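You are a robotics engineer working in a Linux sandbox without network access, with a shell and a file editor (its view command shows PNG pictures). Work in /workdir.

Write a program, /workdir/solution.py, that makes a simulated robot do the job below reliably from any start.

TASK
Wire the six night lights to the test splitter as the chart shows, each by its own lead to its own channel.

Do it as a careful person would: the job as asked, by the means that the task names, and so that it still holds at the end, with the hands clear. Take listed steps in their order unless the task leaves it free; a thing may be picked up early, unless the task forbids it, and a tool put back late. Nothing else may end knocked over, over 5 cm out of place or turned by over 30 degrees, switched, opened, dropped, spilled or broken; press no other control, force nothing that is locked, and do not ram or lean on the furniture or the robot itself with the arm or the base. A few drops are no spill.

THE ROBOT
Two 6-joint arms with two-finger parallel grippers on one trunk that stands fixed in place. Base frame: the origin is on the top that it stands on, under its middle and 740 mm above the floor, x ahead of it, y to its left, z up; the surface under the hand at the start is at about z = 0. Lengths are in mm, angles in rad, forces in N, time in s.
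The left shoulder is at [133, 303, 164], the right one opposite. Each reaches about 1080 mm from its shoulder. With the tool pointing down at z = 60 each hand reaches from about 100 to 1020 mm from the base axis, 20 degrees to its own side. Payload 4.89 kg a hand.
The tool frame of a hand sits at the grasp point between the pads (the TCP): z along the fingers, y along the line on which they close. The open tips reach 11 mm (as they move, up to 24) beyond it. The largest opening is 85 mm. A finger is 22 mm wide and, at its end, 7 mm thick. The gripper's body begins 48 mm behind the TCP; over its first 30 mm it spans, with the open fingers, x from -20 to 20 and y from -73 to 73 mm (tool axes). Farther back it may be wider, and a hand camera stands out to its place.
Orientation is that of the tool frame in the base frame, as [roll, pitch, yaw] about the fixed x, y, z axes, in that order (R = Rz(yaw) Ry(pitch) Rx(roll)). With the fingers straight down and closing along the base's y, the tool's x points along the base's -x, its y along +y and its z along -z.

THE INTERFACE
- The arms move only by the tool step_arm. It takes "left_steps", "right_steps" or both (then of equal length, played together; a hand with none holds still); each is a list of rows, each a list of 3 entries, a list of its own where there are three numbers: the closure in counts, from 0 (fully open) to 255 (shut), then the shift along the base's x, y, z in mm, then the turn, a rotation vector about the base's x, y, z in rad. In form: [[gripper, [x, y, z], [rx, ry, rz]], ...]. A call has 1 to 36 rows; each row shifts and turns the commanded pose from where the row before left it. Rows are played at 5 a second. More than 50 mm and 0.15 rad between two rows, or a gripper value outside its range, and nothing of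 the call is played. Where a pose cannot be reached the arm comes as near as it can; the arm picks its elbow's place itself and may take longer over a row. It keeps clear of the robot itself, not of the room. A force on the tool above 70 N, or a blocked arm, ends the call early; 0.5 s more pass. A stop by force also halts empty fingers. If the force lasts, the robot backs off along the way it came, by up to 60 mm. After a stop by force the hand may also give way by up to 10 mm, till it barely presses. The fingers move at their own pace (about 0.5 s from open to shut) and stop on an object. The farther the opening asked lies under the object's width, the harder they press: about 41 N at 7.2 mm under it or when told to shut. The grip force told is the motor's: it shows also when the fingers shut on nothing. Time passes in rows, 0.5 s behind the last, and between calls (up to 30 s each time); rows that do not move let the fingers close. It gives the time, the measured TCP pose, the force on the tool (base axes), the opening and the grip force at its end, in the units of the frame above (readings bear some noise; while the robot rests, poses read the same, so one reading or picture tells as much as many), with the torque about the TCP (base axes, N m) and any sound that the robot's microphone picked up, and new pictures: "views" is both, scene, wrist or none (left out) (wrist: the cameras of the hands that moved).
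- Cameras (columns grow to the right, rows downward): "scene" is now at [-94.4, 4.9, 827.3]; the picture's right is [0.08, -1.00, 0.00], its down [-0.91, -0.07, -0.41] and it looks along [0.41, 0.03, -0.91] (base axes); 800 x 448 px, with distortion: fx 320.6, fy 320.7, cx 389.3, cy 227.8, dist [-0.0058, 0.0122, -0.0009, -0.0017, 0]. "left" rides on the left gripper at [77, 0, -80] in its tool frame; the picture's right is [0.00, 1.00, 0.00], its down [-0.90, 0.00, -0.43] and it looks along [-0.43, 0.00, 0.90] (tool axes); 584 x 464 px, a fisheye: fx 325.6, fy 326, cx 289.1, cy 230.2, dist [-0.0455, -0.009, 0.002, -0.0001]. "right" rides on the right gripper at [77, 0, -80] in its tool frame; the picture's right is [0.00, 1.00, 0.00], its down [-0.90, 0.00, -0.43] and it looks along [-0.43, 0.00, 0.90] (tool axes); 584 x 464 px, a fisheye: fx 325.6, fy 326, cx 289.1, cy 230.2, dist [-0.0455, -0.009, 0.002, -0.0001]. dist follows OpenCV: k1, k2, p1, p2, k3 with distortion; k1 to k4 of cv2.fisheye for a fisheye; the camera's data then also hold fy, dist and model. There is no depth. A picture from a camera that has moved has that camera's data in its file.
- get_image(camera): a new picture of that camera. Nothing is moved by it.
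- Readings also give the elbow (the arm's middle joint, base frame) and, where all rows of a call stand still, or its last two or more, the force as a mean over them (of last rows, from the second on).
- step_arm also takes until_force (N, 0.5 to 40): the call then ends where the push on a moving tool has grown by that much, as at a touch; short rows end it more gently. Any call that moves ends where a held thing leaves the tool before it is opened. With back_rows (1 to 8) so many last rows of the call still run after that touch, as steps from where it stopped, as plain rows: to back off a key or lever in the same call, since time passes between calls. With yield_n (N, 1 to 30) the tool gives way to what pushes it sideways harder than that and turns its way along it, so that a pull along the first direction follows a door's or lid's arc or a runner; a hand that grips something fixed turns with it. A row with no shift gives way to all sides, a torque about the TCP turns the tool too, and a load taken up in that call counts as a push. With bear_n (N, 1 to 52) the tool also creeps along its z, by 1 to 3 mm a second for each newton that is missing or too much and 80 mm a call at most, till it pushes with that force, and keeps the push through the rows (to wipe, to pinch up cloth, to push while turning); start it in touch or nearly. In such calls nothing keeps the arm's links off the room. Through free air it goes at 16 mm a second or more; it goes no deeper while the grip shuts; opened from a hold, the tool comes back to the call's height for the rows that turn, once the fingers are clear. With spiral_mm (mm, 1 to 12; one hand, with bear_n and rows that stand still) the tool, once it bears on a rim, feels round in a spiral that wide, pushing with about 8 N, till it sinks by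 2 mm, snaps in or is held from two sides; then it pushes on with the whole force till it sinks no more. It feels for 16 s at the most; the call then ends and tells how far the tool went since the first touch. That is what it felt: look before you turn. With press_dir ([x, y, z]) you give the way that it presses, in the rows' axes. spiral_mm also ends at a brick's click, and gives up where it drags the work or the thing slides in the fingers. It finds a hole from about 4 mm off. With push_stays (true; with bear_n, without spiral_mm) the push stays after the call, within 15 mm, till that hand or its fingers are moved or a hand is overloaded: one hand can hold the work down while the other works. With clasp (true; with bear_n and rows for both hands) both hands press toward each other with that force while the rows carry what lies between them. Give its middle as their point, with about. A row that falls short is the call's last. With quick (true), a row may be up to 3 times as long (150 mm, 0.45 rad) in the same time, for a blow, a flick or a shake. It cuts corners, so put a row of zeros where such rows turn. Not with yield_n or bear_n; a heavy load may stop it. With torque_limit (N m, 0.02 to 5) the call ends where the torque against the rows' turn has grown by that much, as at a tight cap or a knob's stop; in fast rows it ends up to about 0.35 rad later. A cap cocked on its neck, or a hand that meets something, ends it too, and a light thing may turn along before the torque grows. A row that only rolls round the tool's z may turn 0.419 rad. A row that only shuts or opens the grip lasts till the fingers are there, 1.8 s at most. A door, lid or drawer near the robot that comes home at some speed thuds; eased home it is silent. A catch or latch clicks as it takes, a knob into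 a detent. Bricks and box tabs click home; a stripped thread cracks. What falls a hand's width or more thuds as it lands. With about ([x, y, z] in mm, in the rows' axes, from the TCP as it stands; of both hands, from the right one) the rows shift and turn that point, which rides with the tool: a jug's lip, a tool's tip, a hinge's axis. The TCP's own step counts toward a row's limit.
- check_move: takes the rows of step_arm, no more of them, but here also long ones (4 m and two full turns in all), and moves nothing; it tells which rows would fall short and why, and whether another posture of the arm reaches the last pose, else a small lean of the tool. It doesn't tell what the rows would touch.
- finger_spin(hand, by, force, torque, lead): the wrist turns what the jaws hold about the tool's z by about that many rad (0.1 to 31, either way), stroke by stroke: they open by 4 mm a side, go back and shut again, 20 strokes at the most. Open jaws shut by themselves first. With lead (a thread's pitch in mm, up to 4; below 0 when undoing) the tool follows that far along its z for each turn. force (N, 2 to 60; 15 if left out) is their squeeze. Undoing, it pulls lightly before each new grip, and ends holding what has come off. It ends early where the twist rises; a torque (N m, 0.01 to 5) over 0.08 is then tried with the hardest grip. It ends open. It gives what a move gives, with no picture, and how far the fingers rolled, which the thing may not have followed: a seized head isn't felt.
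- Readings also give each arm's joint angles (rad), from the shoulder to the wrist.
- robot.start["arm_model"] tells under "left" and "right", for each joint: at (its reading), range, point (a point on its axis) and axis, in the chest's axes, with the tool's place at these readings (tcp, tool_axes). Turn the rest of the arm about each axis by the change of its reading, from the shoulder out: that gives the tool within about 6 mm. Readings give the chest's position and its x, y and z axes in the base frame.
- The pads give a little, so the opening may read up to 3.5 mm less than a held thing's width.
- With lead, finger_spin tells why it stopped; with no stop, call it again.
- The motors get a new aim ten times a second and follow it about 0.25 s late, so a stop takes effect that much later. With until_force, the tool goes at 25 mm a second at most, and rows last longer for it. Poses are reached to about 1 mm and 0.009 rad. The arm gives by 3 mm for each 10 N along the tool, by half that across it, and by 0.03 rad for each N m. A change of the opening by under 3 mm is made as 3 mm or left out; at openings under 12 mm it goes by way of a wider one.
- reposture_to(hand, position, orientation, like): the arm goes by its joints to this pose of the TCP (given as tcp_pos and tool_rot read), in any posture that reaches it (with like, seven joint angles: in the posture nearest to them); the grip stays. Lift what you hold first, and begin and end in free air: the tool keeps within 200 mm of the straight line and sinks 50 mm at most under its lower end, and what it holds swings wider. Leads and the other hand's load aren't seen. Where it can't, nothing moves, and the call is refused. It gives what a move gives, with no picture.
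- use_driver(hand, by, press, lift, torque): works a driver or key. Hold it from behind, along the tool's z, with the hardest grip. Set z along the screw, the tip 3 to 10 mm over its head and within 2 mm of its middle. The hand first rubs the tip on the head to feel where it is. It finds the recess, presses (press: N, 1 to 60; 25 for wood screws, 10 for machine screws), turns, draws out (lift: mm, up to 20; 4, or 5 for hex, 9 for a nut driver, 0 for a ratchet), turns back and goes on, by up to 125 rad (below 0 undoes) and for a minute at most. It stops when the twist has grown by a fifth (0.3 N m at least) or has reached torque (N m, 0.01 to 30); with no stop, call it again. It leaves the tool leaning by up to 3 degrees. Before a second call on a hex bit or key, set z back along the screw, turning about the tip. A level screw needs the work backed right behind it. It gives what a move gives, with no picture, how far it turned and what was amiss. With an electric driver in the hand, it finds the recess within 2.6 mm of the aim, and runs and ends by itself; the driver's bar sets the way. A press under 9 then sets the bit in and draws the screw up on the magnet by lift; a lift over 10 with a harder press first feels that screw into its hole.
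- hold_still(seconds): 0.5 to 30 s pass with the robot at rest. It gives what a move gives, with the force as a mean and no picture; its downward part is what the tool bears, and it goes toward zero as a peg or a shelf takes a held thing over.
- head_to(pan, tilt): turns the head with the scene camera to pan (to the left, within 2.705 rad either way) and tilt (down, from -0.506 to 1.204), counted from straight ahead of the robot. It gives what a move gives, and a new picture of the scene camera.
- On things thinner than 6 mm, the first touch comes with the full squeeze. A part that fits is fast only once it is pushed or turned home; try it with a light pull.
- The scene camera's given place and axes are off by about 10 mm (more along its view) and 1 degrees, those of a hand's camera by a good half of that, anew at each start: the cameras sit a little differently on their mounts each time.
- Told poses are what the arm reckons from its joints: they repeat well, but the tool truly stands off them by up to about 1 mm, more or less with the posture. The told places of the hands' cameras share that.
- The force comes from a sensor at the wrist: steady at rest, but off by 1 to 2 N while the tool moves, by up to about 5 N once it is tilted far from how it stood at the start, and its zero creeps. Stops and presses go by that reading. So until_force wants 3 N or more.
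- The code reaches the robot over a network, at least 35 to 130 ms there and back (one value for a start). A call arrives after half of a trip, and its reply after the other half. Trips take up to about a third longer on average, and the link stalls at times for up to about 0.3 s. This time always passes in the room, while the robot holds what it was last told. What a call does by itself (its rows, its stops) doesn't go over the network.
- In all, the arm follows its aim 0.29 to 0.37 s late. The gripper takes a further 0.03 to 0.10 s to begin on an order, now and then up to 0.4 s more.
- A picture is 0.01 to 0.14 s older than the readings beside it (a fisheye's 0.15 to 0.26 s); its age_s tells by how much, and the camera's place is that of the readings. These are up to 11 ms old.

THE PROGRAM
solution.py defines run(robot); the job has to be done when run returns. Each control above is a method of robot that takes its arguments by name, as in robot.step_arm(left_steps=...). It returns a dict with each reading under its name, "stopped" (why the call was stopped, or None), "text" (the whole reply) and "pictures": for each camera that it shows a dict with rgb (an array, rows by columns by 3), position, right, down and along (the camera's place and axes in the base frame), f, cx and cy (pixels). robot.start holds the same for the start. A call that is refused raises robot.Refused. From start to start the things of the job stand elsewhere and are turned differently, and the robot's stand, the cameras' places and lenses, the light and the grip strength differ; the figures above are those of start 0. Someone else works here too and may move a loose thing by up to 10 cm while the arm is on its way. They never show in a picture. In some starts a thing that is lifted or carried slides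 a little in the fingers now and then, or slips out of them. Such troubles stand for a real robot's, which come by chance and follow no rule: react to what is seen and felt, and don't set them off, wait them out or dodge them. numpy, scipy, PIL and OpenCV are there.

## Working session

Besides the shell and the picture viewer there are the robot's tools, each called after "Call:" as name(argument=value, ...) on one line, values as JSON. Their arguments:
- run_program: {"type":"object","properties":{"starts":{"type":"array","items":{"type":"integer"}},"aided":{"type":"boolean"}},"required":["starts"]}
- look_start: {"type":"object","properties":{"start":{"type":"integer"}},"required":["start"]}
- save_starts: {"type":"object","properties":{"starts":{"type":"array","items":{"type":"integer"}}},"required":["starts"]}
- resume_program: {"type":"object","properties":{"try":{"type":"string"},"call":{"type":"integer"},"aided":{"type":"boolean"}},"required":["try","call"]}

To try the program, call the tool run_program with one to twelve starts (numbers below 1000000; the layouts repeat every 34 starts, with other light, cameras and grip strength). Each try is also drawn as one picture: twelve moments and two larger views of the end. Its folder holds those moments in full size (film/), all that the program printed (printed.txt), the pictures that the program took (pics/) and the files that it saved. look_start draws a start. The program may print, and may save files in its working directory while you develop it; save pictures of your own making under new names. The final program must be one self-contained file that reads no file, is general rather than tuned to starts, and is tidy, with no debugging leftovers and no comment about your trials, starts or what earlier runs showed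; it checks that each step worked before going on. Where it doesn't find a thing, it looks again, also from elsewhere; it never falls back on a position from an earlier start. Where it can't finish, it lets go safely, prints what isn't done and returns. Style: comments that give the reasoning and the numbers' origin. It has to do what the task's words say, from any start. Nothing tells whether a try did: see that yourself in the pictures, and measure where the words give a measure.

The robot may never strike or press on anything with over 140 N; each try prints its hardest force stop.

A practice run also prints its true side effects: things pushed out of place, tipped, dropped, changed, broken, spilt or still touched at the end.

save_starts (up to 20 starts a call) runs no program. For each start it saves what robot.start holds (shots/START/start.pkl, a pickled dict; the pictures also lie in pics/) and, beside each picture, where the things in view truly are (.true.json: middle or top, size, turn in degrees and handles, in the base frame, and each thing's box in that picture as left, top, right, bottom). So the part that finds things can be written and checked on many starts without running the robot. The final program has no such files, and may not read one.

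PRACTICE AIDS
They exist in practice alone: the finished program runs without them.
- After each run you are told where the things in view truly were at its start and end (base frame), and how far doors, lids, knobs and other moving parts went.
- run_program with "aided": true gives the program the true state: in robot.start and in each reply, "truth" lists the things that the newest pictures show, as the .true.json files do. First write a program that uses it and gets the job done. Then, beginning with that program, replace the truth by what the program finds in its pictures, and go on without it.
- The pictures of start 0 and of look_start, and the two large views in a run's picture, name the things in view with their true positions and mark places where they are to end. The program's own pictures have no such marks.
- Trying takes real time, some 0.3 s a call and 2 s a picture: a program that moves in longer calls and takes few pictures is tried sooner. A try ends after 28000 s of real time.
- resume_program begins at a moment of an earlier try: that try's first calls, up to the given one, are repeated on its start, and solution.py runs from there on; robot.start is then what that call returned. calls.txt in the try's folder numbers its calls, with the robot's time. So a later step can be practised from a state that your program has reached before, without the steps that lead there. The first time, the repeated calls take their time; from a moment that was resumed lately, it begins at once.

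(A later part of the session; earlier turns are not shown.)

```bash
cd /workdir && wc -l src/*.py && cat src/a_head.py src/f_mat.py
```

```text
  121 src/a_head.py
   29 src/b_rail.py
   57 src/c_mount.py
   65 src/d_sockets.py
   44 src/e_chart.py
  167 src/f_mat.py
  169 src/m_arm.py
  100 src/n_holds.py
  154 src/o_bench.py
  243 src/p_job.py
   78 src/z_dev.py
 1227 total
"""Wire six night lights to the test splitter as the chart shows.

The head camera finds the rail with the splitter and reads the chart.  Then, over and over:
look at the leads, choose a plug, take it from above, carry it to its socket and push it in
till it snaps.  A plug that can't be taken where it lies is first towed clear by its own cord.

Lengths are in mm, forces in N and angles in rad, in the base frame unless said otherwise.
The sizes of the rail, the plugs and the fingers were measured in hand-camera pictures.
"""
import functools
import itertools

import cv2
import numpy as np
from scipy import ndimage
from scipy.optimize import least_squares, linear_sum_assignment
from scipy.spatial.transform import Rotation

# The rail, in its own frame: u runs to the left from the splitter's middle and d from the
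# sockets' common front face toward the robot.
PORT_U = 31.0 * (2.5 - np.arange(6))             # channels 1 to 6
LIGHT_U = np.array([338.0, 245.0, 152.0, -152.0, -245.0, -338.0])
SOCKET_U, SOCKET_Z = np.concatenate([PORT_U, LIGHT_U]), 33.0
RAIL_HALF, RAIL_TOP = 382.0, 57.0                # the splitter is the rail's highest block
FIGURE_D, FIGURE_TOP = -36.0, 130.0              # the lights' flat figures stand behind the face

# A plug, along its axis from the middle of its body.
BODY_HALF, TIP_END, SLEEVE_END = 13.5, 22.5, -23.5
PLUG_WIDTH = {"flat": 17.0, "round": 12.0}
PLUG_HEIGHT = {"flat": 11.0, "round": 12.0}
CORD_RADIUS, CORD_LENGTH = 2.0, 385.0

# The fingers.  Nearly shut, their tips reach farthest beyond the TCP.
FINGER_HALF, FINGER_THICK, FINGER_REACH, FULL_OPENING = 11.0, 7.0, 23.7, 85.0

UP = np.array([0.0, 0.0, 1.0])


def heading(yaw):
    return np.array([np.cos(yaw), np.sin(yaw), 0.0])


def beside(yaw):
    return np.array([-np.sin(yaw), np.cos(yaw), 0.0])


def wrap(angle):
    return (angle + np.pi) % (2 * np.pi) - np.pi


def norm(vectors):
    return np.linalg.norm(vectors, axis=-1)


def sample(image, pixels):
    """Bilinear values of a float image at an array of (column, row) pairs."""
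    pixels = np.asarray(pixels, np.float32)
    flat = pixels.reshape(-1, 2)
    grid = np.resize(flat, (len(flat) // 1024 + 1, 1024, 2))     # remap wants sides under 32767
    values = cv2.remap(image, grid[..., 0], grid[..., 1], cv2.INTER_LINEAR)
    return values.reshape(-1, *image.shape[2:])[:len(flat)].reshape(pixels.shape[:-1] + image.shape[2:])


class View:
    """A picture with its camera; mount is the correction (shift, turn) in the camera's axes."""

    def __init__(self, picture, mount=np.zeros(6)):
        self.picture = picture
        self.rgb = np.asarray(picture["rgb"], np.float32)
        told = np.column_stack([picture[key] for key in ("right", "down", "along")])
        self.position = np.asarray(picture["position"], float) + told @ mount[:3]
        self.axes = told @ Rotation.from_rotvec(mount[3:]).as_matrix()
        self.focus = np.array([picture["f"], picture.get("fy", picture["f"])])
        self.centre = np.array([picture["cx"], picture["cy"]])
        self.dist = np.asarray(picture.get("dist", np.zeros(5)), float)
        self.fisheye = picture.get("model") == "fisheye"

    def project(self, points):
        x, y, z = np.moveaxis((np.asarray(points, float) - self.position) @ self.axes, -1, 0)
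        k = self.dist
        if self.fisheye:
            radius = np.maximum(np.hypot(x, y), 1e-9)
            angle = np.minimum(np.arctan2(radius, z), 1.5)       # the lens formula folds back beyond
            square = angle * angle
            scale = angle * (1 + square * (k[0] + square * (k[1] + square * (k[2] + square * k[3])))) / radius
            x, y = x * scale, y * scale
        else:
            x, y = x / np.maximum(z, 1.0), y / np.maximum(z, 1.0)
            square = x * x + y * y
            scale = 1 + square * (k[0] + square * (k[1] + square * k[4]))
            x, y = (x * scale + 2 * k[2] * x * y + k[3] * (square + 2 * x * x),
                    y * scale + 2 * k[3] * x * y + k[2] * (square + 2 * y * y))
        return np.stack([x, y], -1) * self.focus + self.centre

    def colours(self, points):
        return sample(self.rgb, self.project(points))

    def slide_to_height(self, points, z):
        """Where the lines of sight through these points reach the height z."""
        rays = np.asarray(points, float) - self.position
        return self.position + rays * ((z - self.position[2]) / rays[..., 2:])


class Rail:
    """The rail's place: the middle of the splitter's front foot, and the way into the sockets."""

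    def __init__(self, x, y, yaw):
        self.origin, self.yaw = np.array([x, y, 0.0]), yaw

    def point(self, u, d, z):
        u, d, z = (np.asarray(value, float)[..., None] for value in (u, d, z))
        return self.origin + u * beside(self.yaw) - d * heading(self.yaw) + z * UP

    def local(self, points):
        offset = np.asarray(points, float) - self.origin
        return offset @ beside(self.yaw), -offset @ heading(self.yaw)

    def moved(self, u, d, turn=0.0):
        return Rail(*self.point(u, d, 0)[:2], self.yaw + turn)


MAT_U, MAT_D = np.arange(-450.0, 530.0), np.arange(0.0, 440.0)    # all that a lead can be pushed to
PLUG_Z = 6.0              # the axis of a plug that lies on the table
# What a lead adds to the mat's log(red / green) and log(blue / green); shadows change neither.
TINTS = {"red": (0.75, -0.12), "yellow": (0.22, -0.8), "green": (-0.45, -0.45), "blue": (-0.27, 0.35)}


def ramp(values, low, high):
    return np.clip((values - low) / (high - low), 0, 1)


def cells(rail, points):
    """Points as (column, row) of the unrolled mat."""
    u, d = rail.local(points)
    return np.stack([u - MAT_U[0], d - MAT_D[0]], -1)


def paint(canvas, corners):
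    """Fill the convex hull of some (column, row) points, to a sixteenth of a pixel."""
    hull = cv2.convexHull(np.round(np.asarray(corners) * 16).astype(np.int32))
    return cv2.fillConvexPoly(canvas, hull, 1, cv2.LINE_8, 4)


def prism(centre, yaw, back, front, width, height, rounded):
    """The corners of a level box or cylinder that runs from back to front along yaw."""
    angles = np.arange(12) * np.pi / 6
    ring = np.stack([np.cos(angles), np.sin(angles)], 1) if rounded else np.array([[1, 1], [1, -1], [-1, -1], [-1, 1]])
    ring = ring[:, :1] * beside(yaw) * width / 2 + ring[:, 1:] * UP * height / 2
    return centre + np.concatenate([ring + back * heading(yaw), ring + front * heading(yaw)])


def plug_parts(kind, centre, yaw):
    """Body, sleeve with the cord's first 5 mm, and metal tip."""
    rounded = kind == "round"
    return (prism(centre, yaw, -BODY_HALF, BODY_HALF, PLUG_WIDTH[kind], PLUG_HEIGHT[kind], rounded),
            np.concatenate([prism(centre, yaw, -BODY_HALF, -BODY_HALF, 8, 8, True),
                            prism(centre, yaw, SLEEVE_END - 5, SLEEVE_END, 4, 4, True)]),
            prism(centre, yaw, BODY_HALF, TIP_END, *((5.5, 5.5) if rounded else (13, 5)), rounded))


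class Plug:
    def __init__(self, colour, kind, centre, yaw, score):
        self.colour, self.kind, self.centre, self.yaw, self.score = colour, kind, centre, yaw, score


class Mat:
    """The table before the rail as one hand picture shows it, unrolled at 1 mm a pixel.

    shares[colour] tells how much of each pixel is that lead.  What the picture doesn't show is
    taken from an earlier mat, if one is given.
    """

    def __init__(self, view, rail, finger_tips, earlier=None):
        self.view, self.rail = view, rail
        points = rail.point(MAT_U[None], MAT_D[:, None], PLUG_Z)
        pixels = view.project(points)
        tips = view.project(finger_tips)
        between = np.abs(pixels[..., 0] - tips[:, 0].mean()) < 0.36 * np.ptp(tips[:, 0])
        self.seen = ((pixels > 2).all(-1) & (pixels[..., 0] < view.rgb.shape[1] - 3)
                     & (norm(pixels - view.centre) < 0.94 * view.focus[0])       # the fisheye's bright circle
                     & (pixels[..., 1] < tips[:, 1].min() - 5 + 90 * between)
                     & (norm(points - view.position) < 1.9 * view.position[2])   # steeper than 32 degrees
                     & (MAT_D[:, None] > 5))
        planes = log_colour(sample(view.rgb, pixels))
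        coarse, known = planes[::4, ::4], self.seen[::4, ::4, None].astype(np.float32)
        filler = ndimage.gaussian_filter(coarse * known, (6, 6, 0)) / (ndimage.gaussian_filter(known, (6, 6, 0)) + 1e-9)
        # Over 52 mm, three plugs' widths, the median is the bare mat with its shadows.
        bare = cv2.resize(ndimage.median_filter(np.where(known, coarse, filler), (13, 13, 1)), self.seen.shape[::-1])
        light, tint = (planes - bare)[..., 0], (planes - bare)[..., 1:]
        strength = norm(tint)
        self.shares = {}
        for colour, typical in TINTS.items():
            along = tint @ typical / norm(typical)
            self.shares[colour] = ramp(along / norm(typical), 0.2, 0.6) * ramp(along / (strength + 1e-6), 0.8, 0.9)
        # Black and white are greys: a little warmer than the bluish mat, and darker or lighter.
        grey = 1 - ramp(cv2.dilate(strength, np.ones((3, 3))), 0.24, 0.34)
        warmth = np.clip(cv2.GaussianBlur(tint[..., 0] - tint[..., 1], (0, 0), 1.0), -0.2, 0.15)
        self.shares["black"] = grey * ramp(2 * warmth - light, 0.35, 0.7) * ramp(-light, 0.1, 0.2)
        headroom = np.clip((np.log(261) - bare[..., 0]) / 0.4, 0.4, 1)           # white clips on a bright mat
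        self.shares["white"] = grey * ramp((2 * warmth + light) / headroom, 0.17, 0.37) * ramp(light, -0.08, 0.02)
        for colour, share in self.shares.items():
            self.shares[colour] = np.where(self.seen, share, earlier.shares[colour] if earlier else 0).astype(np.float32)
        self.known = self.seen | (earlier.known if earlier else False)
        # Anything under 3 mm wide is a halo or a shadow's edge, not a cord.
        self.clutter = cv2.morphologyEx(np.max(list(self.shares.values()), axis=0), cv2.MORPH_OPEN,
                                        cv2.getStructuringElement(cv2.MORPH_CROSS, (3, 3)))

    def outline(self, corners):
        """The cells in which these points of the room show."""
        return cells(self.rail, self.view.slide_to_height(corners, PLUG_Z))

    def match(self, colour, kind, centre, yaw, reach):
        """The best fit of a plug's outline at this yaw, within reach of centre: score, place."""
        size = 36
        corner = np.floor(cells(self.rail, centre)) - size
        body, sleeve, tip = (cv2.resize(paint(np.zeros((6 * size,) * 2, np.float32), (self.outline(part) - corner) * 3 + 1),
                                        (2 * size,) * 2, interpolation=cv2.INTER_AREA)
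                             for part in plug_parts(kind, centre, yaw))
        shape = np.maximum(body, sleeve)
        near = cv2.dilate(np.maximum(shape, tip), cv2.getStructuringElement(cv2.MORPH_ELLIPSE, (9, 9)))
        weights = np.where(shape > 0, 2 * shape - 1, -near)
        if colour not in TINTS:                   # the tip's metal may look black or white
            weights *= 1 - 0.9 * tip * (1 - shape)
        patch = cv2.warpAffine(self.shares[colour], np.column_stack([np.eye(2), reach - corner]),
                               (2 * (size + reach),) * 2)
        gain = cv2.matchTemplate(patch, weights, cv2.TM_CCORR)
        # What the outline holds, less what lies around it and less half of what it lacks.
        score = (gain + 0.5 * cv2.matchTemplate(patch - 1, shape, cv2.TM_CCORR)) / shape.sum()
        row, column = np.array(ndimage.center_of_mass(np.maximum(score - score.max() + 0.03, 0))) - reach
        return score.max(), centre + column * beside(self.rail.yaw) - row * heading(self.rail.yaw)

    def plugs(self, colour, seated=()):
        """All that looks like a plug of this colour, the best first, but for those in these sockets."""
        thick = cv2.GaussianBlur(self.shares[colour], (0, 0), 5.0)
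        for socket in seated:
            thick *= 1 - paint(np.zeros_like(thick), self.outline(
                prism(self.rail.point(SOCKET_U[socket], 0, SOCKET_Z), self.rail.yaw, -42, 0, 22, 14, False)))
        found = []
        while len(found) < 5 and thick.max() > 0.45:              # a cord alone reaches about 0.33
            row, column = np.unravel_index(thick.argmax(), thick.shape)
            centre = self.rail.point(MAT_U[column], MAT_D[row], PLUG_Z)
            fits = []
            for kind in PLUG_WIDTH:
                score, place, yaw = max(((*self.match(colour, kind, centre, yaw, 10), yaw)
                                         for yaw in np.radians(np.arange(0, 360, 12))), key=lambda fit: fit[0])
                turns = yaw + np.radians(np.arange(-10, 11, 2))
                scores = np.array([self.match(colour, kind, place, turn, 3)[0] for turn in turns])
                yaw = np.average(turns, weights=np.maximum(scores - scores.max() + 0.02, 0))
                score, place = self.match(colour, kind, place, yaw, 3)
                fits.append(Plug(colour, kind, place, wrap(yaw), score))
            found.append(max(fits, key=lambda plug: plug.score))
            cv2.circle(thick, (int(column), int(row)), 7, 0, -1)
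            thick *= 1 - paint(np.zeros_like(thick), self.outline(
                prism(found[-1].centre, found[-1].yaw, SLEEVE_END, TIP_END, PLUG_WIDTH[found[-1].kind] + 4, 12, False)))
        return sorted(found, key=lambda plug: -plug.score)

    def strands(self, colour):
        """Points about 8 mm apart on the bare stretches of a cord, each with the cord's yaw there."""
        share = self.shares[colour]
        parts, _ = ndimage.label(cv2.GaussianBlur(share, (0, 0), 1.0) > 0.35)
        rows, mixed, columns = (ndimage.gaussian_filter(share, 2.0, order=order) for order in ((2, 0), (1, 1), (0, 2)))
        # A 4 mm ridge curves by -0.12 across and not at all along; a plug is flat on top.
        spread = np.hypot(columns - rows, 2 * mixed)
        ridge = np.where((np.bincount(parts.ravel())[parts] > 150) & (parts > 0)
                         & (cv2.GaussianBlur(share, (0, 0), 5.0) < 0.4), spread - rows - columns, 0) / 2
        found = []
        while ridge.max() > 0.07 and len(found) < 60:
            row, column = np.unravel_index(ridge.argmax(), ridge.shape)
            cv2.circle(ridge, (int(column), int(row)), 8, 0, -1)
            slope = np.arctan2(2 * mixed[row, column], columns[row, column] - rows[row, column]) / 2
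            found.append((self.view.slide_to_height(self.rail.point(MAT_U[column], MAT_D[row], PLUG_Z), CORD_RADIUS),
                          self.rail.yaw + np.pi / 2 + slope))
        return found

    def room(self, colour):
        """Each cell's distance from the other leads; unseen ones count as half good."""
        others = np.max([share for name, share in self.shares.items() if name != colour], axis=0)
        room = ndimage.distance_transform_edt(np.minimum(others, self.clutter) < 0.5)
        return np.where(self.known, room, np.minimum(room, 25)).astype(np.float32)

    def in_the_way(self, point, yaw, width, opening):
        """The area of lead under two fingers that come down beside a thing, and close on it."""
        along, across = np.mgrid[-FINGER_HALF - 1:FINGER_HALF + 1.1, width / 2 + 2.5:opening / 2 + FINGER_THICK + 1.1]
        return sum(np.sum(sample(self.clutter, cells(self.rail, point + along[..., None] * heading(yaw)
                                                     + side * across[..., None] * beside(yaw))) > 0.5)
                   for side in (1, -1))
```

```bash
cd /workdir && cat src/m_arm.py src/n_holds.py
```

```text
ROW_SHIFT, ROW_TURN, MAX_ROWS = 48.0, 0.14, 36   # just under what one call of step_arm takes
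SETTLE_ROWS = 2           # a hand picture is 0.2 s old, and the arm 0.3 s late
# From the arm model: the wrist is 242 mm behind the TCP and runs 134 mm beside the plane of two
# links that reach 817 mm together, and 100 mm beyond their end.
WRIST_BACK, WRIST_OFFSET, LINKS, WRIST_BEYOND, SHOULDER_Z = 242.0, 134.0, 817.0, 100.0, 164.0
# From check_move: the least radius about its own base at which the wrist clears the shoulder, by
# the TCP's height, and the place of the trunk's post.
INNER_REACH = ((25, 100, 300, 400), (260, 215, 200, 150))
KEEP_OFF_BASE, TRUNK = 290.0, np.array([-90.0, 0.0, 0.0])
PARK_RADIUS, PARK_Z = 450.0, 380.0               # the fingers then pass over the 300 mm high charts
PARK_AZIMUTH = {"left": np.radians(140), "right": np.radians(-60)}


class Setback(Exception):
    """A step didn't go as planned."""


def tool_axes(yaw, tilt):
    """Fingers down and the camera behind a plug that points along yaw; tilt leans the hand back."""
    return Rotation.from_euler("yz", [np.pi - tilt, yaw])


def pose(point, yaw, tilt=0.0):
    return np.array([*point, yaw, tilt])


def at_height(target, z):
    return pose([*target[:2], z], *target[3:])


class Arm:
    def __init__(self, robot, hand):
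        self.robot, self.hand = robot, hand
        self.base = np.array([*robot.start["arm_model"][hand]["point"][0][:2], 0.0])
        self.grip, self.parked, self.heard = 0, False, []
        self.mount, self.mount_fit, self.finger_pictures = np.zeros(6), 0.0, [robot.start["pictures"][hand]]
        self.read(robot.start)

    def read(self, reply):
        self.reply = reply
        self.point = np.array(reply[self.hand + "_tcp_pos"], float)
        self.axes = Rotation.from_euler("xyz", reply[self.hand + "_tool_rot"])
        self.force = np.array(reply[self.hand + "_ft_force"], float)
        self.width = reply[self.hand + "_width"]
        self.heard += [sound for sound in ("snap", "pop") if sound in str(reply.get("heard"))]

    def view(self):
        """The last picture.  Those with open fingers also serve to find the camera's seat."""
        picture = self.reply["pictures"][self.hand]
        if self.mount_fit < 0.85 and self.width > FULL_OPENING - 1:
            self.finger_pictures.append(picture)
            self.mount, self.mount_fit = find_mount(self.finger_pictures, self.point, self.axes)
        return View(picture, self.mount)

    def finger_tips(self):
        return self.point + self.axes.apply([[FINGER_HALF, side * FULL_OPENING / 2, 11] for side in (1, -1)])

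    def swing(self, point):
        """The azimuth of the arm's links when the tool is at this point."""
        x, y = point[:2] - self.base[:2]
        return np.arctan2(y, x) + np.sign(self.base[1]) * np.arcsin(min(WRIST_OFFSET / np.hypot(x, y), 1))

    def unwind(self, target):
        """The same pose, with the yaw that lies within the wrist's half turn either way."""
        swing = self.swing(target)
        return pose(target[:3], swing + wrap(target[3] - swing), target[4])

    def pose(self):
        ahead = self.axes.apply([-1, 0, 0])
        return self.unwind(pose(self.point, np.arctan2(ahead[1], ahead[0]), np.arcsin(ahead[2])))

    def may_reach(self, target, margin=0.0):
        """A quick guess from the arm's build, which also holds while it is parked."""
        wrist = target[:3] + WRIST_BACK * (np.cos(target[4]) * UP - np.sin(target[4]) * heading(target[3]))
        radius = norm(wrist[:2] - self.base[:2])
        stretch = np.hypot(np.sqrt(max(radius ** 2 - WRIST_OFFSET ** 2, 0)) - WRIST_BEYOND, wrist[2] - SHOULDER_Z)
        other_base = min(norm(point[:2] - self.base[:2] * [1, -1]) for point in (wrist, target))
        return (radius > np.interp(target[2], *INNER_REACH) + margin and stretch < LINKS - 5 - margin
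                and other_base > 120 + 2 * margin and norm(target[:2] - TRUNK[:2]) > 140 + margin)

    def within_reach(self, target):
        """The target, drawn toward the middle of the arm's range as far as is needed."""
        outward = (target[:3] - self.base) * [1, 1, 0]
        middle = pose(self.base + outward * PARK_RADIUS / norm(outward) + target[2] * UP, *target[3:])
        return next((step for step in np.linspace(target, middle, 40) if self.may_reach(step, 5)), middle)

    def can_reach(self, *targets):
        rows = self.rows(self.path(targets, 6 * ROW_SHIFT, 8 * ROW_TURN))
        return "fall short" not in self.robot.check_move(**{self.hand + "_steps": rows[:MAX_ROWS]})["text"]

    def path(self, targets, step, turn=ROW_TURN):
        """Poses a row apart, on straight lines that bend only to keep off the arm's own base."""
        poses = [self.pose()]
        for target in map(self.unwind, targets):
            line = np.linspace(poses[-1], target, 200)
            outward = line[:, :2] - self.base[:2]
            radius = norm(outward)
            least = np.minimum(KEEP_OFF_BASE, np.linspace(radius[0], radius[-1], 200))
            if norm(outward[-1] - outward[0]) > ROW_SHIFT:
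                line[:, :2] = self.base[:2] + outward * np.maximum(least / radius, 1)[:, None]
            change = np.diff(line, axis=0)
            cost = np.maximum(norm(change[:, :3]) / step, norm(change[:, 3:]) / turn) + 1e-9
            cost = np.concatenate([[0], np.cumsum(cost)])
            marks = np.linspace(0, cost[-1], int(cost[-1]) + 2)[1:]
            poses.extend(np.column_stack([np.interp(marks, cost, column) for column in line.T]))
        return poses[1:]

    def rows(self, poses):
        """Rows from the measured pose.  Every move here ends unloaded, so that is the commanded one too."""
        points = np.array([self.point] + [target[:3] for target in poses])
        axes = [self.axes] + [tool_axes(*target[3:]) for target in poses]
        return [[self.grip, shift.tolist(), (after * before.inv()).as_rotvec().tolist()]
                for shift, before, after in zip(np.diff(points, axis=0), axes, axes[1:])]

    def play(self, rows, look=False, **options):
        self.read(self.robot.step_arm(**{self.hand + "_steps": rows}, views="wrist" if look else "none", **options))

    def move(self, *targets, step=ROW_SHIFT, look=False):
        """Go through the targets in free air."""
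        for way in (targets, targets[-1:]):       # an arm that has given way to a load lands off at first
            poses = self.path(way, step)
            rows = self.rows(poses + poses[-1:] * SETTLE_ROWS * look)
            for first in range(0, len(rows), MAX_ROWS):
                self.play(rows[first:first + MAX_ROWS], look and first + MAX_ROWS >= len(rows))
                if self.reply["stopped"]:
                    raise Setback(f"the {self.hand} arm was stopped: {self.reply['stopped']}")
            if norm(self.point - targets[-1][:3]) < 6:
                return
        raise Setback(f"the {self.hand} arm fell short of its aim")

    def feel(self, target, force, step, look=False, **options):
        """Go toward the target till the push has grown by force; True if it has."""
        poses = self.path([target], step)
        self.play(self.rows(poses + poses[-1:] * SETTLE_ROWS * look)[:MAX_ROWS], look, until_force=force, **options)
        return bool(self.reply["stopped"])

    def rise(self, z):
        if self.point[2] < z - 5:
            self.move(self.within_reach(at_height(self.pose(), z)), step=30)

    def set_opening(self, opening):
        """The opening that the fingers take during the next move."""
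        self.grip = int(round(255 * (1 - opening / FULL_OPENING)))

    def work_fingers(self, opening, look=False):
        self.set_opening(opening)
        self.play([[self.grip, [0, 0, 0], [0, 0, 0]]] * 2, look)

    def around(self, azimuth):
        """Poses at parking height on a circle about the arm's base, from here to that azimuth."""
        x, y = self.point[:2] - self.base[:2]
        start = np.arctan2(y, x)
        points = [self.base + PARK_RADIUS * heading(angle) + PARK_Z * UP
                  for angle in np.linspace(start, azimuth, int(abs(azimuth - start) / 0.6) + 2)[1:]]
        return [pose(point, self.swing(point)) for point in points]

    def park(self):
        """Out of the other arm's way and the head's view."""
        if not self.parked:
            self.move(self.within_reach(pose([*self.point[:2], PARK_Z], self.pose()[3])),
                      *self.around(PARK_AZIMUTH[self.hand]))
            self.parked = True

    def way_to(self, target):
        """The poses that lead to a target over the table, also from parking."""
        x, y = target[:2] - self.base[:2]
        return (self.around(np.arctan2(y, x))[:-1] if self.parked else []) + [target]


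HOVER_Z, CARRY_Z = 110.0, 90.0                   # the hand's wide parts then clear the figures
SEATED_LENGTH = BODY_HALF - SLEEVE_END           # what stands out of a socket
# Pads 2.5 mm behind a plug's middle stay 5 mm off the face when it is home.  The other places,
# and the narrower gap, are for getting round a cord.
GRIP_SHIFTS, GRIP_GAPS = (-2.5, -6.0, -9.0, -0.5), (4.0, 2.5)
TILTS = np.radians([0, 12, 24, -12, -24])
# A lead that hangs from the hand: how high the TCP must be for the far plug to clear the table by
# 50 mm, and how far behind the TCP the cord comes down.
HANG_Z, HANG_BACK = 480.0, 42.0


def hand_outline(opening):
    """Points on the underside of the fingers, their links, the gripper's body and the camera."""
    half, points = opening / 2, []
    reach = FINGER_REACH if opening < 40 else 11
    for x, y, z in ((11, half + 7, reach), (11, half + 13, reach - 14), (11, half + 18, reach - 37),
                    (19.5, half + 14, reach - 39), (13.5, half + 32, reach - 45), (20, 73, -48), (45, 45, -80)):
        points += [[across * x, side * y, z] for across in (-1, 0, 1) for side in (-1, -0.5, 0.5, 1)]
    return np.array(points + [[x, y, -62] for x in (55, 100) for y in (-25, 0, 25)])


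def is_clear(rail, seated, target, opening):
    """Whether the hand in this pose keeps 3 mm off the rail and all that stands on and by it."""
    points = target[:3] + tool_axes(*target[3:]).apply(hand_outline(opening))
    u, d = rail.local(points)
    heights = [np.where(d < 5, 17, -9),                                        # the rail's board
               np.where(d < 3, np.where(np.abs(u) < 103, RAIL_TOP, 49), -9),   # splitter, lights' bases
               np.where((d < FIGURE_D + 10) & (np.abs(u) > 100), FIGURE_TOP, -9),
               np.where(d < CHART_D + 10, 1.7 * (CHART_D + 20 - d), -9),
               np.where(u < -RAIL_HALF - 10, 70, -9)]                          # someone else's work
    heights += [np.where((np.abs(u - SOCKET_U[socket]) < 12) & (d < SEATED_LENGTH + 5), SOCKET_Z + 6, -9)
                for socket in seated]
    return bool(np.all(points[:, 2] > np.max(heights, axis=0) + 3))


def grip_pose(point, yaw, tilt):
    """The hand about a plug's axis or a cord's at this point.

    The pads' lowest corner is 4 mm under the axis: 2 mm over the table for a plug, on it for a cord.
    """
    rise = max(point[2] - 4.2, -1) - point[2] + FINGER_REACH * np.cos(tilt) + 9 * abs(np.sin(tilt))
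    return pose(point + rise * (UP - np.tan(tilt) * heading(yaw)), yaw, tilt)


def socket_pose(rail, socket, tilt, gap=0.0):
    """The hand on a plug whose body is gap before the socket's face."""
    return grip_pose(rail.point(SOCKET_U[socket], gap + BODY_HALF - GRIP_SHIFTS[0], SOCKET_Z), rail.yaw, tilt)


def serves(arm, rail, socket, tilt=0.0):
    """Whether the arm can push a plug into this socket, let go and rise.  It can't lean over the rail."""
    return tilt >= 0 and arm.may_reach(at_height(socket_pose(rail, socket, tilt, -6), HOVER_Z))


class Hold:
    """A way to take a lead at a point that lies along yaw: by a plug's body, or (plug None) by the cord.

    socket is where the plug can go without a change of grip, if anywhere.
    """

    def __init__(self, arm, colour, plug, point, yaw, tilt, gap, cost):
        self.arm, self.colour, self.plug, self.point, self.socket = arm, colour, plug, point, None
        self.width = PLUG_WIDTH[plug.kind] if plug else 2 * CORD_RADIUS
        self.opening, self.cost = self.width + 2 * gap, cost + 5 * abs(tilt) + 2 * arm.parked
        self.pose = grip_pose(point, yaw, tilt)
        # A leaning hand looks from along its fingers, so that the plug stays in the picture's middle.
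        self.hover = pose(self.pose[:3] + (HOVER_Z - self.pose[2]) * (UP - np.tan(tilt) * heading(yaw)), yaw, tilt)

    def is_under_hand(self):
        here = self.arm.pose()
        return norm(here[:3] - self.hover[:3]) < 25 and abs(wrap(here[3] - self.hover[3])) < 0.4

    def is_held(self):
        """The pads give by up to 2.5 mm on a cord and by 0.5 mm on a plug; empty, they read under 1 mm."""
        return abs(self.arm.width - self.width) < (1.3 if self.plug else 2.7)


class Track:
    """A curve on the table along which a hanging lead is laid, far plug first.

    From the held end it veers within 70 mm, and bends where the cord is bent from lying folded.
    end is the hand's last pose.
    """
    RUN = np.arange(10.0, CORD_LENGTH + 30, 10.0)

    def __init__(self, end, veer, bend):
        self.end, self.cost = end, 0.0
        self.yaws = end[3] + np.pi + veer * ramp(self.RUN, 0, 70) + bend * ramp(self.RUN, 120, 280)
        steps = np.column_stack([np.cos(self.yaws), np.sin(self.yaws), 0 * self.yaws])
        self.points = end[:3] * [1, 1, 0] - 21 * heading(end[3]) + 10 * np.cumsum(steps, axis=0)

    def poses(self, arm):
        """The hand sinks as fast as it goes on, so the cord hangs straight down onto the curve."""
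        points = (self.points + HANG_BACK * heading(self.end[3]) + np.outer(self.RUN + self.end[2] - 22, UP))[:3:-4]
        points = np.vstack([[*points[0, :2], HANG_Z], points])
        # Near its own base the hand leans away from it.
        leans = -0.35 * ramp(-norm(points[:, :2] - arm.base[:2]), -300, -240)
        return [pose(point, self.end[3], lean) for point, lean in zip(points, leans)]
```

```bash
cd /workdir && cat src/o_bench.py src/z_dev.py tools/build.sh
```

```text
KINDS = ("flat", "round")
PLUG_SCORE = 0.55          # plugs score 0.7 to 0.9, crossing cords up to 0.45
TAUT_SPAN = 250.0          # between sockets farther apart, a loop in the cord pulls it tight


class Bench:
    """What is known of the work, and the choices that follow from it.  All costs share one rough scale."""

    def __init__(self, arms, rail, chart):
        self.arms, self.rail, self.chart = arms, rail, chart
        self.mat, self.seated, self.plugs = None, set(), {colour: [] for colour in chart}
        self.misses = {colour: [] for colour in chart}    # where a hold came to nothing, or None

    def socket(self, colour, kind):
        return self.chart[colour][KINDS.index(kind)]

    def loose(self, colour):
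        return [kind for kind in KINDS if self.socket(colour, kind) not in self.seated]

    def unfinished(self):
        return [colour for colour in self.chart if self.loose(colour)]

    def find_plugs(self, colour):
        """The loose plugs of one lead that the mat shows, the flat one first."""
        found = {}
        for plug in self.mat.plugs(colour, self.seated.intersection(self.chart[colour])):
            if plug.score > PLUG_SCORE:
                found.setdefault(plug.kind, plug)
        return [found[kind] for kind in self.loose(colour) if kind in found]

    def forget(self, colour):
        self.plugs[colour] = []
        self.mat.shares[colour][:] = 0

    def loop(self, colour):
        """About where a lead lies once both ends are in: half an ellipse of the cord's length."""
        ends = SOCKET_U[list(self.chart[colour])]
        half = max(np.ptp(ends) / 2, 45)          # the stiff cord bends no tighter
        depth = np.sqrt(2 * (CORD_LENGTH / np.pi) ** 2 - half ** 2)
        angles = np.linspace(0, np.pi, 40)
        return self.rail.point(ends.mean() + half * np.cos(angles), SEATED_LENGTH + depth * np.sin(angles), 0)

    def covers(self, line, colours, blur=55):
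        """How far a cord along this line gets in the way of the plugs by which these leads are taken next."""
        return sum(np.exp(-(norm(line - plug.centre).min() / blur) ** 2)
                   for colour in colours for plug in self.plugs[colour][:1])

    def next_lead(self):
        """Finish a lead that has one end in, unless its loop would bury a plug: that one comes first."""
        todo = self.unfinished()
        begun = [colour for colour in todo if len(self.loose(colour)) == 1]

        def cost(colour):
            others = [other for other in todo if other != colour]
            stuck = len(self.misses[colour]) // 4
            if colour in begun:
                return 2 * self.covers(self.loop(colour), others) + 20 * stuck
            outlet = self.rail.point(SOCKET_U[self.socket(colour, "flat")], np.arange(30, 120, 10), 0)
            threat = sum((1 if other in begun else 0.2) * self.covers(self.loop(other), [colour]) for other in others)
            return 1.5 + 2 * self.covers(outlet, others) - min(threat, 1.2) + 10 * (len(begun) > 1) + 20 * stuck

        return min(todo, key=cost)

    def holds(self, colour):
        """Every way to take this lead that has room for the hand.

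        The flat plug goes first, as a round one may roll over without harm.  A lead with one end in
        is taken by its loose plug or, where that fails, pulled out and laid again.
        """
        begun = len(self.loose(colour)) == 1
        spots = [(plug, plug.centre + shift * heading(plug.yaw), plug.yaw, gap,
                  0.4 * rank + 0.3 * (4 - gap) + 6 * (plug.kind == "round" and not begun))
                 for plug in self.plugs[colour] for rank, shift in enumerate(GRIP_SHIFTS) for gap in GRIP_GAPS]
        for point, yaw in [] if begun else self.mat.strands(colour):
            # Best is the cord just behind a plug, with the hand facing that plug.
            onward = min((plug.centre - point for plug in self.plugs[colour]), key=norm, default=200 * UP)
            spots += [(None, point, facing, 5.0, 20 + abs(norm(onward) - 45) / 20 + 4 * (onward @ heading(facing) < 0))
                      for facing in (yaw, yaw + np.pi)]
        holds = self.seated_holds(colour) if begun else []
        for plug, point, yaw, gap, cost in spots:
            width = PLUG_WIDTH[plug.kind] if plug else 2 * CORD_RADIUS
            # A fingertip may graze a cord, but not come down on its whole 4 mm width.
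            covered = self.mat.in_the_way(point, yaw, width, width + 2 * gap)
            for arm, tilt in itertools.product(self.arms, TILTS) if covered <= 12 else ():
                hold = Hold(arm, colour, plug, point, yaw, tilt, gap, cost + 0.1 * covered)
                if plug and serves(arm, self.rail, self.socket(colour, plug.kind), tilt):
                    hold.socket = self.socket(colour, plug.kind)
                if ((hold.socket is not None or not begun) and arm.may_reach(hold.pose) and arm.may_reach(hold.hover)
                        and is_clear(self.rail, self.seated, hold.pose, hold.opening)
                        and is_clear(self.rail, self.seated, hold.hover, FULL_OPENING)):
                    hold.cost += 10 * (hold.socket is None)
                    holds.append(hold)
        for hold in holds:
            hold.cost += 2.5 * sum(miss is not None and norm(miss - hold.point) < 25 for miss in self.misses[colour]) ** 2
        return holds

    def seated_holds(self, colour):
        """Holds on this lead's plugs in their sockets, with a gap that the next plug leaves room for."""
        holds = []
        for (kind, socket), arm, tilt in itertools.product(zip(KINDS, self.chart[colour]), self.arms, TILTS):
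            if socket in self.seated and serves(arm, self.rail, socket, tilt):
                plug = Plug(colour, kind, self.rail.point(SOCKET_U[socket], BODY_HALF, SOCKET_Z), self.rail.yaw, 1.0)
                holds.append(Hold(arm, colour, plug, plug.centre + GRIP_SHIFTS[0] * heading(plug.yaw), plug.yaw, tilt, 3.5, 9))
                holds[-1].socket = socket
        return holds

    def place_cost(self, room, colour, points, yaw, socket):
        """How bad it is if a plug comes to lie at one of these points; also the arms that can then put it in."""
        u, d = self.rail.local(points)
        takers = [arm for arm in self.arms if serves(arm, self.rail, socket)
                  and any(arm.may_reach(grip_pose(points.mean(0), yaw, tilt), 25) for tilt in TILTS[:3:2])]
        bases = min(norm(points - arm.base).min() for arm in self.arms)
        if not takers or np.abs(u).max() > RAIL_HALF - 15 or d.min() < 95 or d.max() > MAT_D[-1] - 30 or bases < 150:
            return np.inf, takers
        loops = sum(np.exp(-(norm(self.loop(other) - points.mean(0)).min() / 40) ** 2)
                    for other in self.unfinished() if other != colour)
        # The fingers need 25 mm about the plug's axis, and the landing is good to 12 mm sideways.
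        return 10 * (1 - ramp(sample(room, cells(self.rail, points)).min(), 10, 45)) + 1.5 * loops, takers

    def tracks(self, arm, colour, end, socket):
        """The tracks by which this arm can come to its end pose, the best first; the far plug is for socket."""
        room, tracks = self.mat.room(colour), []
        others = [other for other in self.unfinished() if other != colour]
        across = SOCKET_U[socket] - self.rail.local(end[:3])[0]
        for veer, bend in itertools.product(np.radians(np.arange(-60, 61, 15)), np.radians(np.arange(-120, 121, 20))):
            track = Track(end, veer, bend)
            landing, yaw = track.points[-5::2], track.yaws[-1]    # it lands up to 40 mm short
            cost, takers = self.place_cost(room, colour, landing, yaw, socket)
            if (abs(veer + bend) > 2.4 or cost == np.inf or not all(map(arm.may_reach, track.poses(arm)))
                    or min(norm(track.points - other.base).min() for other in self.arms) < 115):
                continue
            # The wrist will turn the far plug to the rail one way or the other.  The wrong way round
            # for the side of its socket leaves a loop in the cord.
            looped = np.mean([(taker.unwind(pose(landing[1], yaw + error))[3] < yaw + error - np.pi) == (across > 0)
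                              for taker in takers for error in (-0.5, 0.5)])
            track.cost = (cost + looped * (12 if abs(across) > TAUT_SPAN else 2) + 1.5 * self.covers(track.points, others, 25)
                          + norm(landing[1] - self.rail.point(SOCKET_U[socket], 0, 0)) / 150 + 0.4 * (abs(veer) + abs(bend)))
            tracks.append(track)
        return sorted(tracks, key=lambda track: track.cost)

    def free_places(self, hold):
        """Poses in which the hand may set its end of the lead down, the best first."""
        room, ahead, places = self.mat.room(hold.colour), heading(self.rail.yaw), []
        socket = self.socket(hold.colour, hold.plug.kind if hold.plug else "flat")
        for u, d in itertools.product(range(-300, 301, 25), range(120, 260, 25)):
            point = self.rail.point(u, d, PLUG_Z if hold.plug else CORD_RADIUS)
            target = grip_pose(point, self.rail.yaw, hold.pose[4])
            points = point + np.outer([-10, 10] if hold.plug else [0, 25, 50], ahead)
            cost = self.place_cost(room, hold.colour, points, self.rail.yaw, socket)[0] + d / 100
            if cost < np.inf and hold.arm.may_reach(target, 5) and hold.arm.may_reach(at_height(target, CARRY_Z), 5):
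                places.append((cost + abs(u - SOCKET_U[socket]) / 300, target))
        return [target for _, target in sorted(places, key=lambda place: place[0])]




# ---------------------------------------------------------------- development wrapper
import sys as _sys, time as _time, re as _re, pickle as _pickle, traceback as _tb, builtins as _bi
_log = open('log.txt', 'w'); _T = {}; _clock = [0.0]; _n = [0]
np.set_printoptions(precision=2, suppress=True, linewidth=220)
def _L(*a): _bi.print(*a, file=_log, flush=True)
def print(*a, **k): _L('PRINT', *a); _bi.print(f'{_clock[0]:.0f}s', *a, **k)
def _fmt(x):
    if isinstance(x, Hold): return f"<{x.arm.hand} {x.colour} {x.plug.kind if x.plug else 'cord'} ->{x.socket} at {x.pose[:3].round(1)} yaw {np.degrees(x.pose[3]):.0f} tilt {np.degrees(x.pose[4]):.0f} open {x.opening} shift {(x.point-x.plug.centre)@heading(x.plug.yaw) if x.plug else 0:.1f} cost {x.cost:.1f}" + (f" land {(x.lay[0][:2]-[HANG_BACK,0]).round()}" if x.lay else '') + '>'
    if isinstance(x, Plug):
        t = _T.get(f'{x.colour} {x.kind} plug'); e = ''
        if t:
            d = x.centre - t['centre']; y = np.radians(t['yaw'] - 90); e = f" err[{d@heading(y):.1f},{d@beside(y):.1f},{np.degrees(wrap(x.yaw-y)):.0f}] z{t['centre'][2]:.0f}"
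        return f"<{x.colour} {x.kind} {x.centre[:2].round()} {np.degrees(x.yaw):.0f} s{x.score:.2f}{e}>"
    if isinstance(x, Rail): return f'Rail({x.origin[0]:.2f},{x.origin[1]:.2f},{x.yaw:.5f})'
    if isinstance(x, Arm): return x.hand
    if isinstance(x, (Mat, View, Job, Bench)): return ''
    if isinstance(x, (list, tuple)): return '[' + ' '.join(map(_fmt, x[:6])) + ']'
    if isinstance(x, float): return f'{x:.2f}'
    return str(x).replace('\n', '')[:200]
def _wrap(owner, name, args=True):
    f = owner[name] if isinstance(owner, dict) else getattr(owner, name)
    def g(*a, **k):
        r = f(*a, **k); _L(f'   = {name}', ' '.join(map(_fmt, a)) if args else '', '->', _fmt(r)); return r
    if isinstance(owner, dict): owner[name] = g
    else: setattr(owner, name, g)
for _f in ('find_plugs', 'next_lead'): _wrap(Bench, _f, False)
_wrap(Job, 'plan', False)
class _Cap(BaseException): pass
_CAP = 620
for _f in ('find_rail', 'fit_rail', 'read_chart', 'find_mount'): _wrap(globals(), _f, False)
class _Spy:
    def __init__(self, robot): self._r = robot; self.start = robot.start; self.Refused = robot.Refused
    def __getattr__(self, name):
        f = getattr(self._r, name)
        def g(**k):
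            fr = _sys._getframe(1); names = []; loc = {}
            while fr and len(names) < 5:
                names.append(fr.f_code.co_name)
                for v in ('hold', 'mouth', 'tip', 'seen', 'socket'):
                    if v in fr.f_locals and v not in loc: loc[v] = fr.f_locals[v]
                fr = fr.f_back
            if _clock[0] > _CAP: raise _Cap()
            r = f(**k); _n[0] += 1; _clock[0] = r.get('clock', _clock[0])
            for t in r.get('truth') or []: _T[t['name']] = t
            who = '<'.join(n for n in names if n not in ('play', 'g', 'work', 'run', '_run', 'advance', '<genexpr>', '<module>', '_run_code', '_run_module_as_main'))
            if name == 'check_move':
                if 'fall short' in r['text']: _L(f'#{_n[0]} check', who, _re.search(r'\(row.*?;', r['text'] + '(row ?;').group(0))
                return r
            h = 'left' if 'left_steps' in k else 'right'
            p = np.array(r[h + '_tcp_pos']); R = Rotation.from_euler('xyz', r[h + '_tool_rot'])
            s = f"#{_n[0]} {_clock[0]:.1f}s {who} {h[0]} {p} F{np.array(r[h+'_ft_force'])} w{r[h+'_width']}"
            if 'until_force' in k: s += f" uf{k['until_force']}"
            if r.get('stopped'): s += ' STOP' + ('' if 'as much as was asked' in r['stopped'] else ' !!' + r['stopped'])
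            if 'out of reach' in r['text']: s += ' !!REACH ' + _re.search('out of reach.*', r['text']).group(0)[40:]
            if r.get('heard'): s += f" HEARD {r['heard']}"
            if 'mouth' in loc and loc.get('tip') is not None and loc['mouth'] is not None and norm(p - loc['mouth']) < 80:
                s += f" tip{p + R.apply(loc['tip']) - loc['mouth']} rot{np.degrees((R * tool_axes(0, loc['hold'].pose[4]).inv()).as_rotvec()).round(1)}"
            if r.get('pictures'):
                s += ' PIC'
                if loc.get('hold') and loc['hold'].plug and r[h + '_width'] < 30:
                    pl = loc['hold'].plug; t = next((t for t in r.get('truth') or [] if t['name'] == f'{pl.colour} {pl.kind} plug'), None)
                    if t: s += f" inhand{R.inv().apply(t['centre'] - p).round(1)} tilt{t['tilt']}"
            _L(s); return r
        return g
_fs = find_socket
def find_socket(view, rail, socket, reach):
    r = _fs(view, rail, socket, reach)
    if reach > 4:
        st = np.arange(-reach, reach, FACE_STEP)
        _L('   = find_socket', socket, None if r is None else (r - rail.point(SOCKET_U[socket], 0, SOCKET_Z))[:2], round(float(face_match(view, rail, SOCKET_U[socket] + st, SOCKET_Z + st, socket < 6).max()), 2))
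    return r
_run = run
def run(robot):
    try: _run(_Spy(robot))
    except _Cap: print('CAP')
    except Exception: _L(_tb.format_exc()); raise
#!/bin/bash
cd /workdir
if [ "$1" = final ]; then cat src/[a-y]_*.py > solution.py; else cat src/[a-z]_*.py > solution.py; fi
python3 -m py_compile solution.py && (python3 -m pyflakes solution.py 2>/dev/null; wc -l solution.py); rm -rf __pycache__
```

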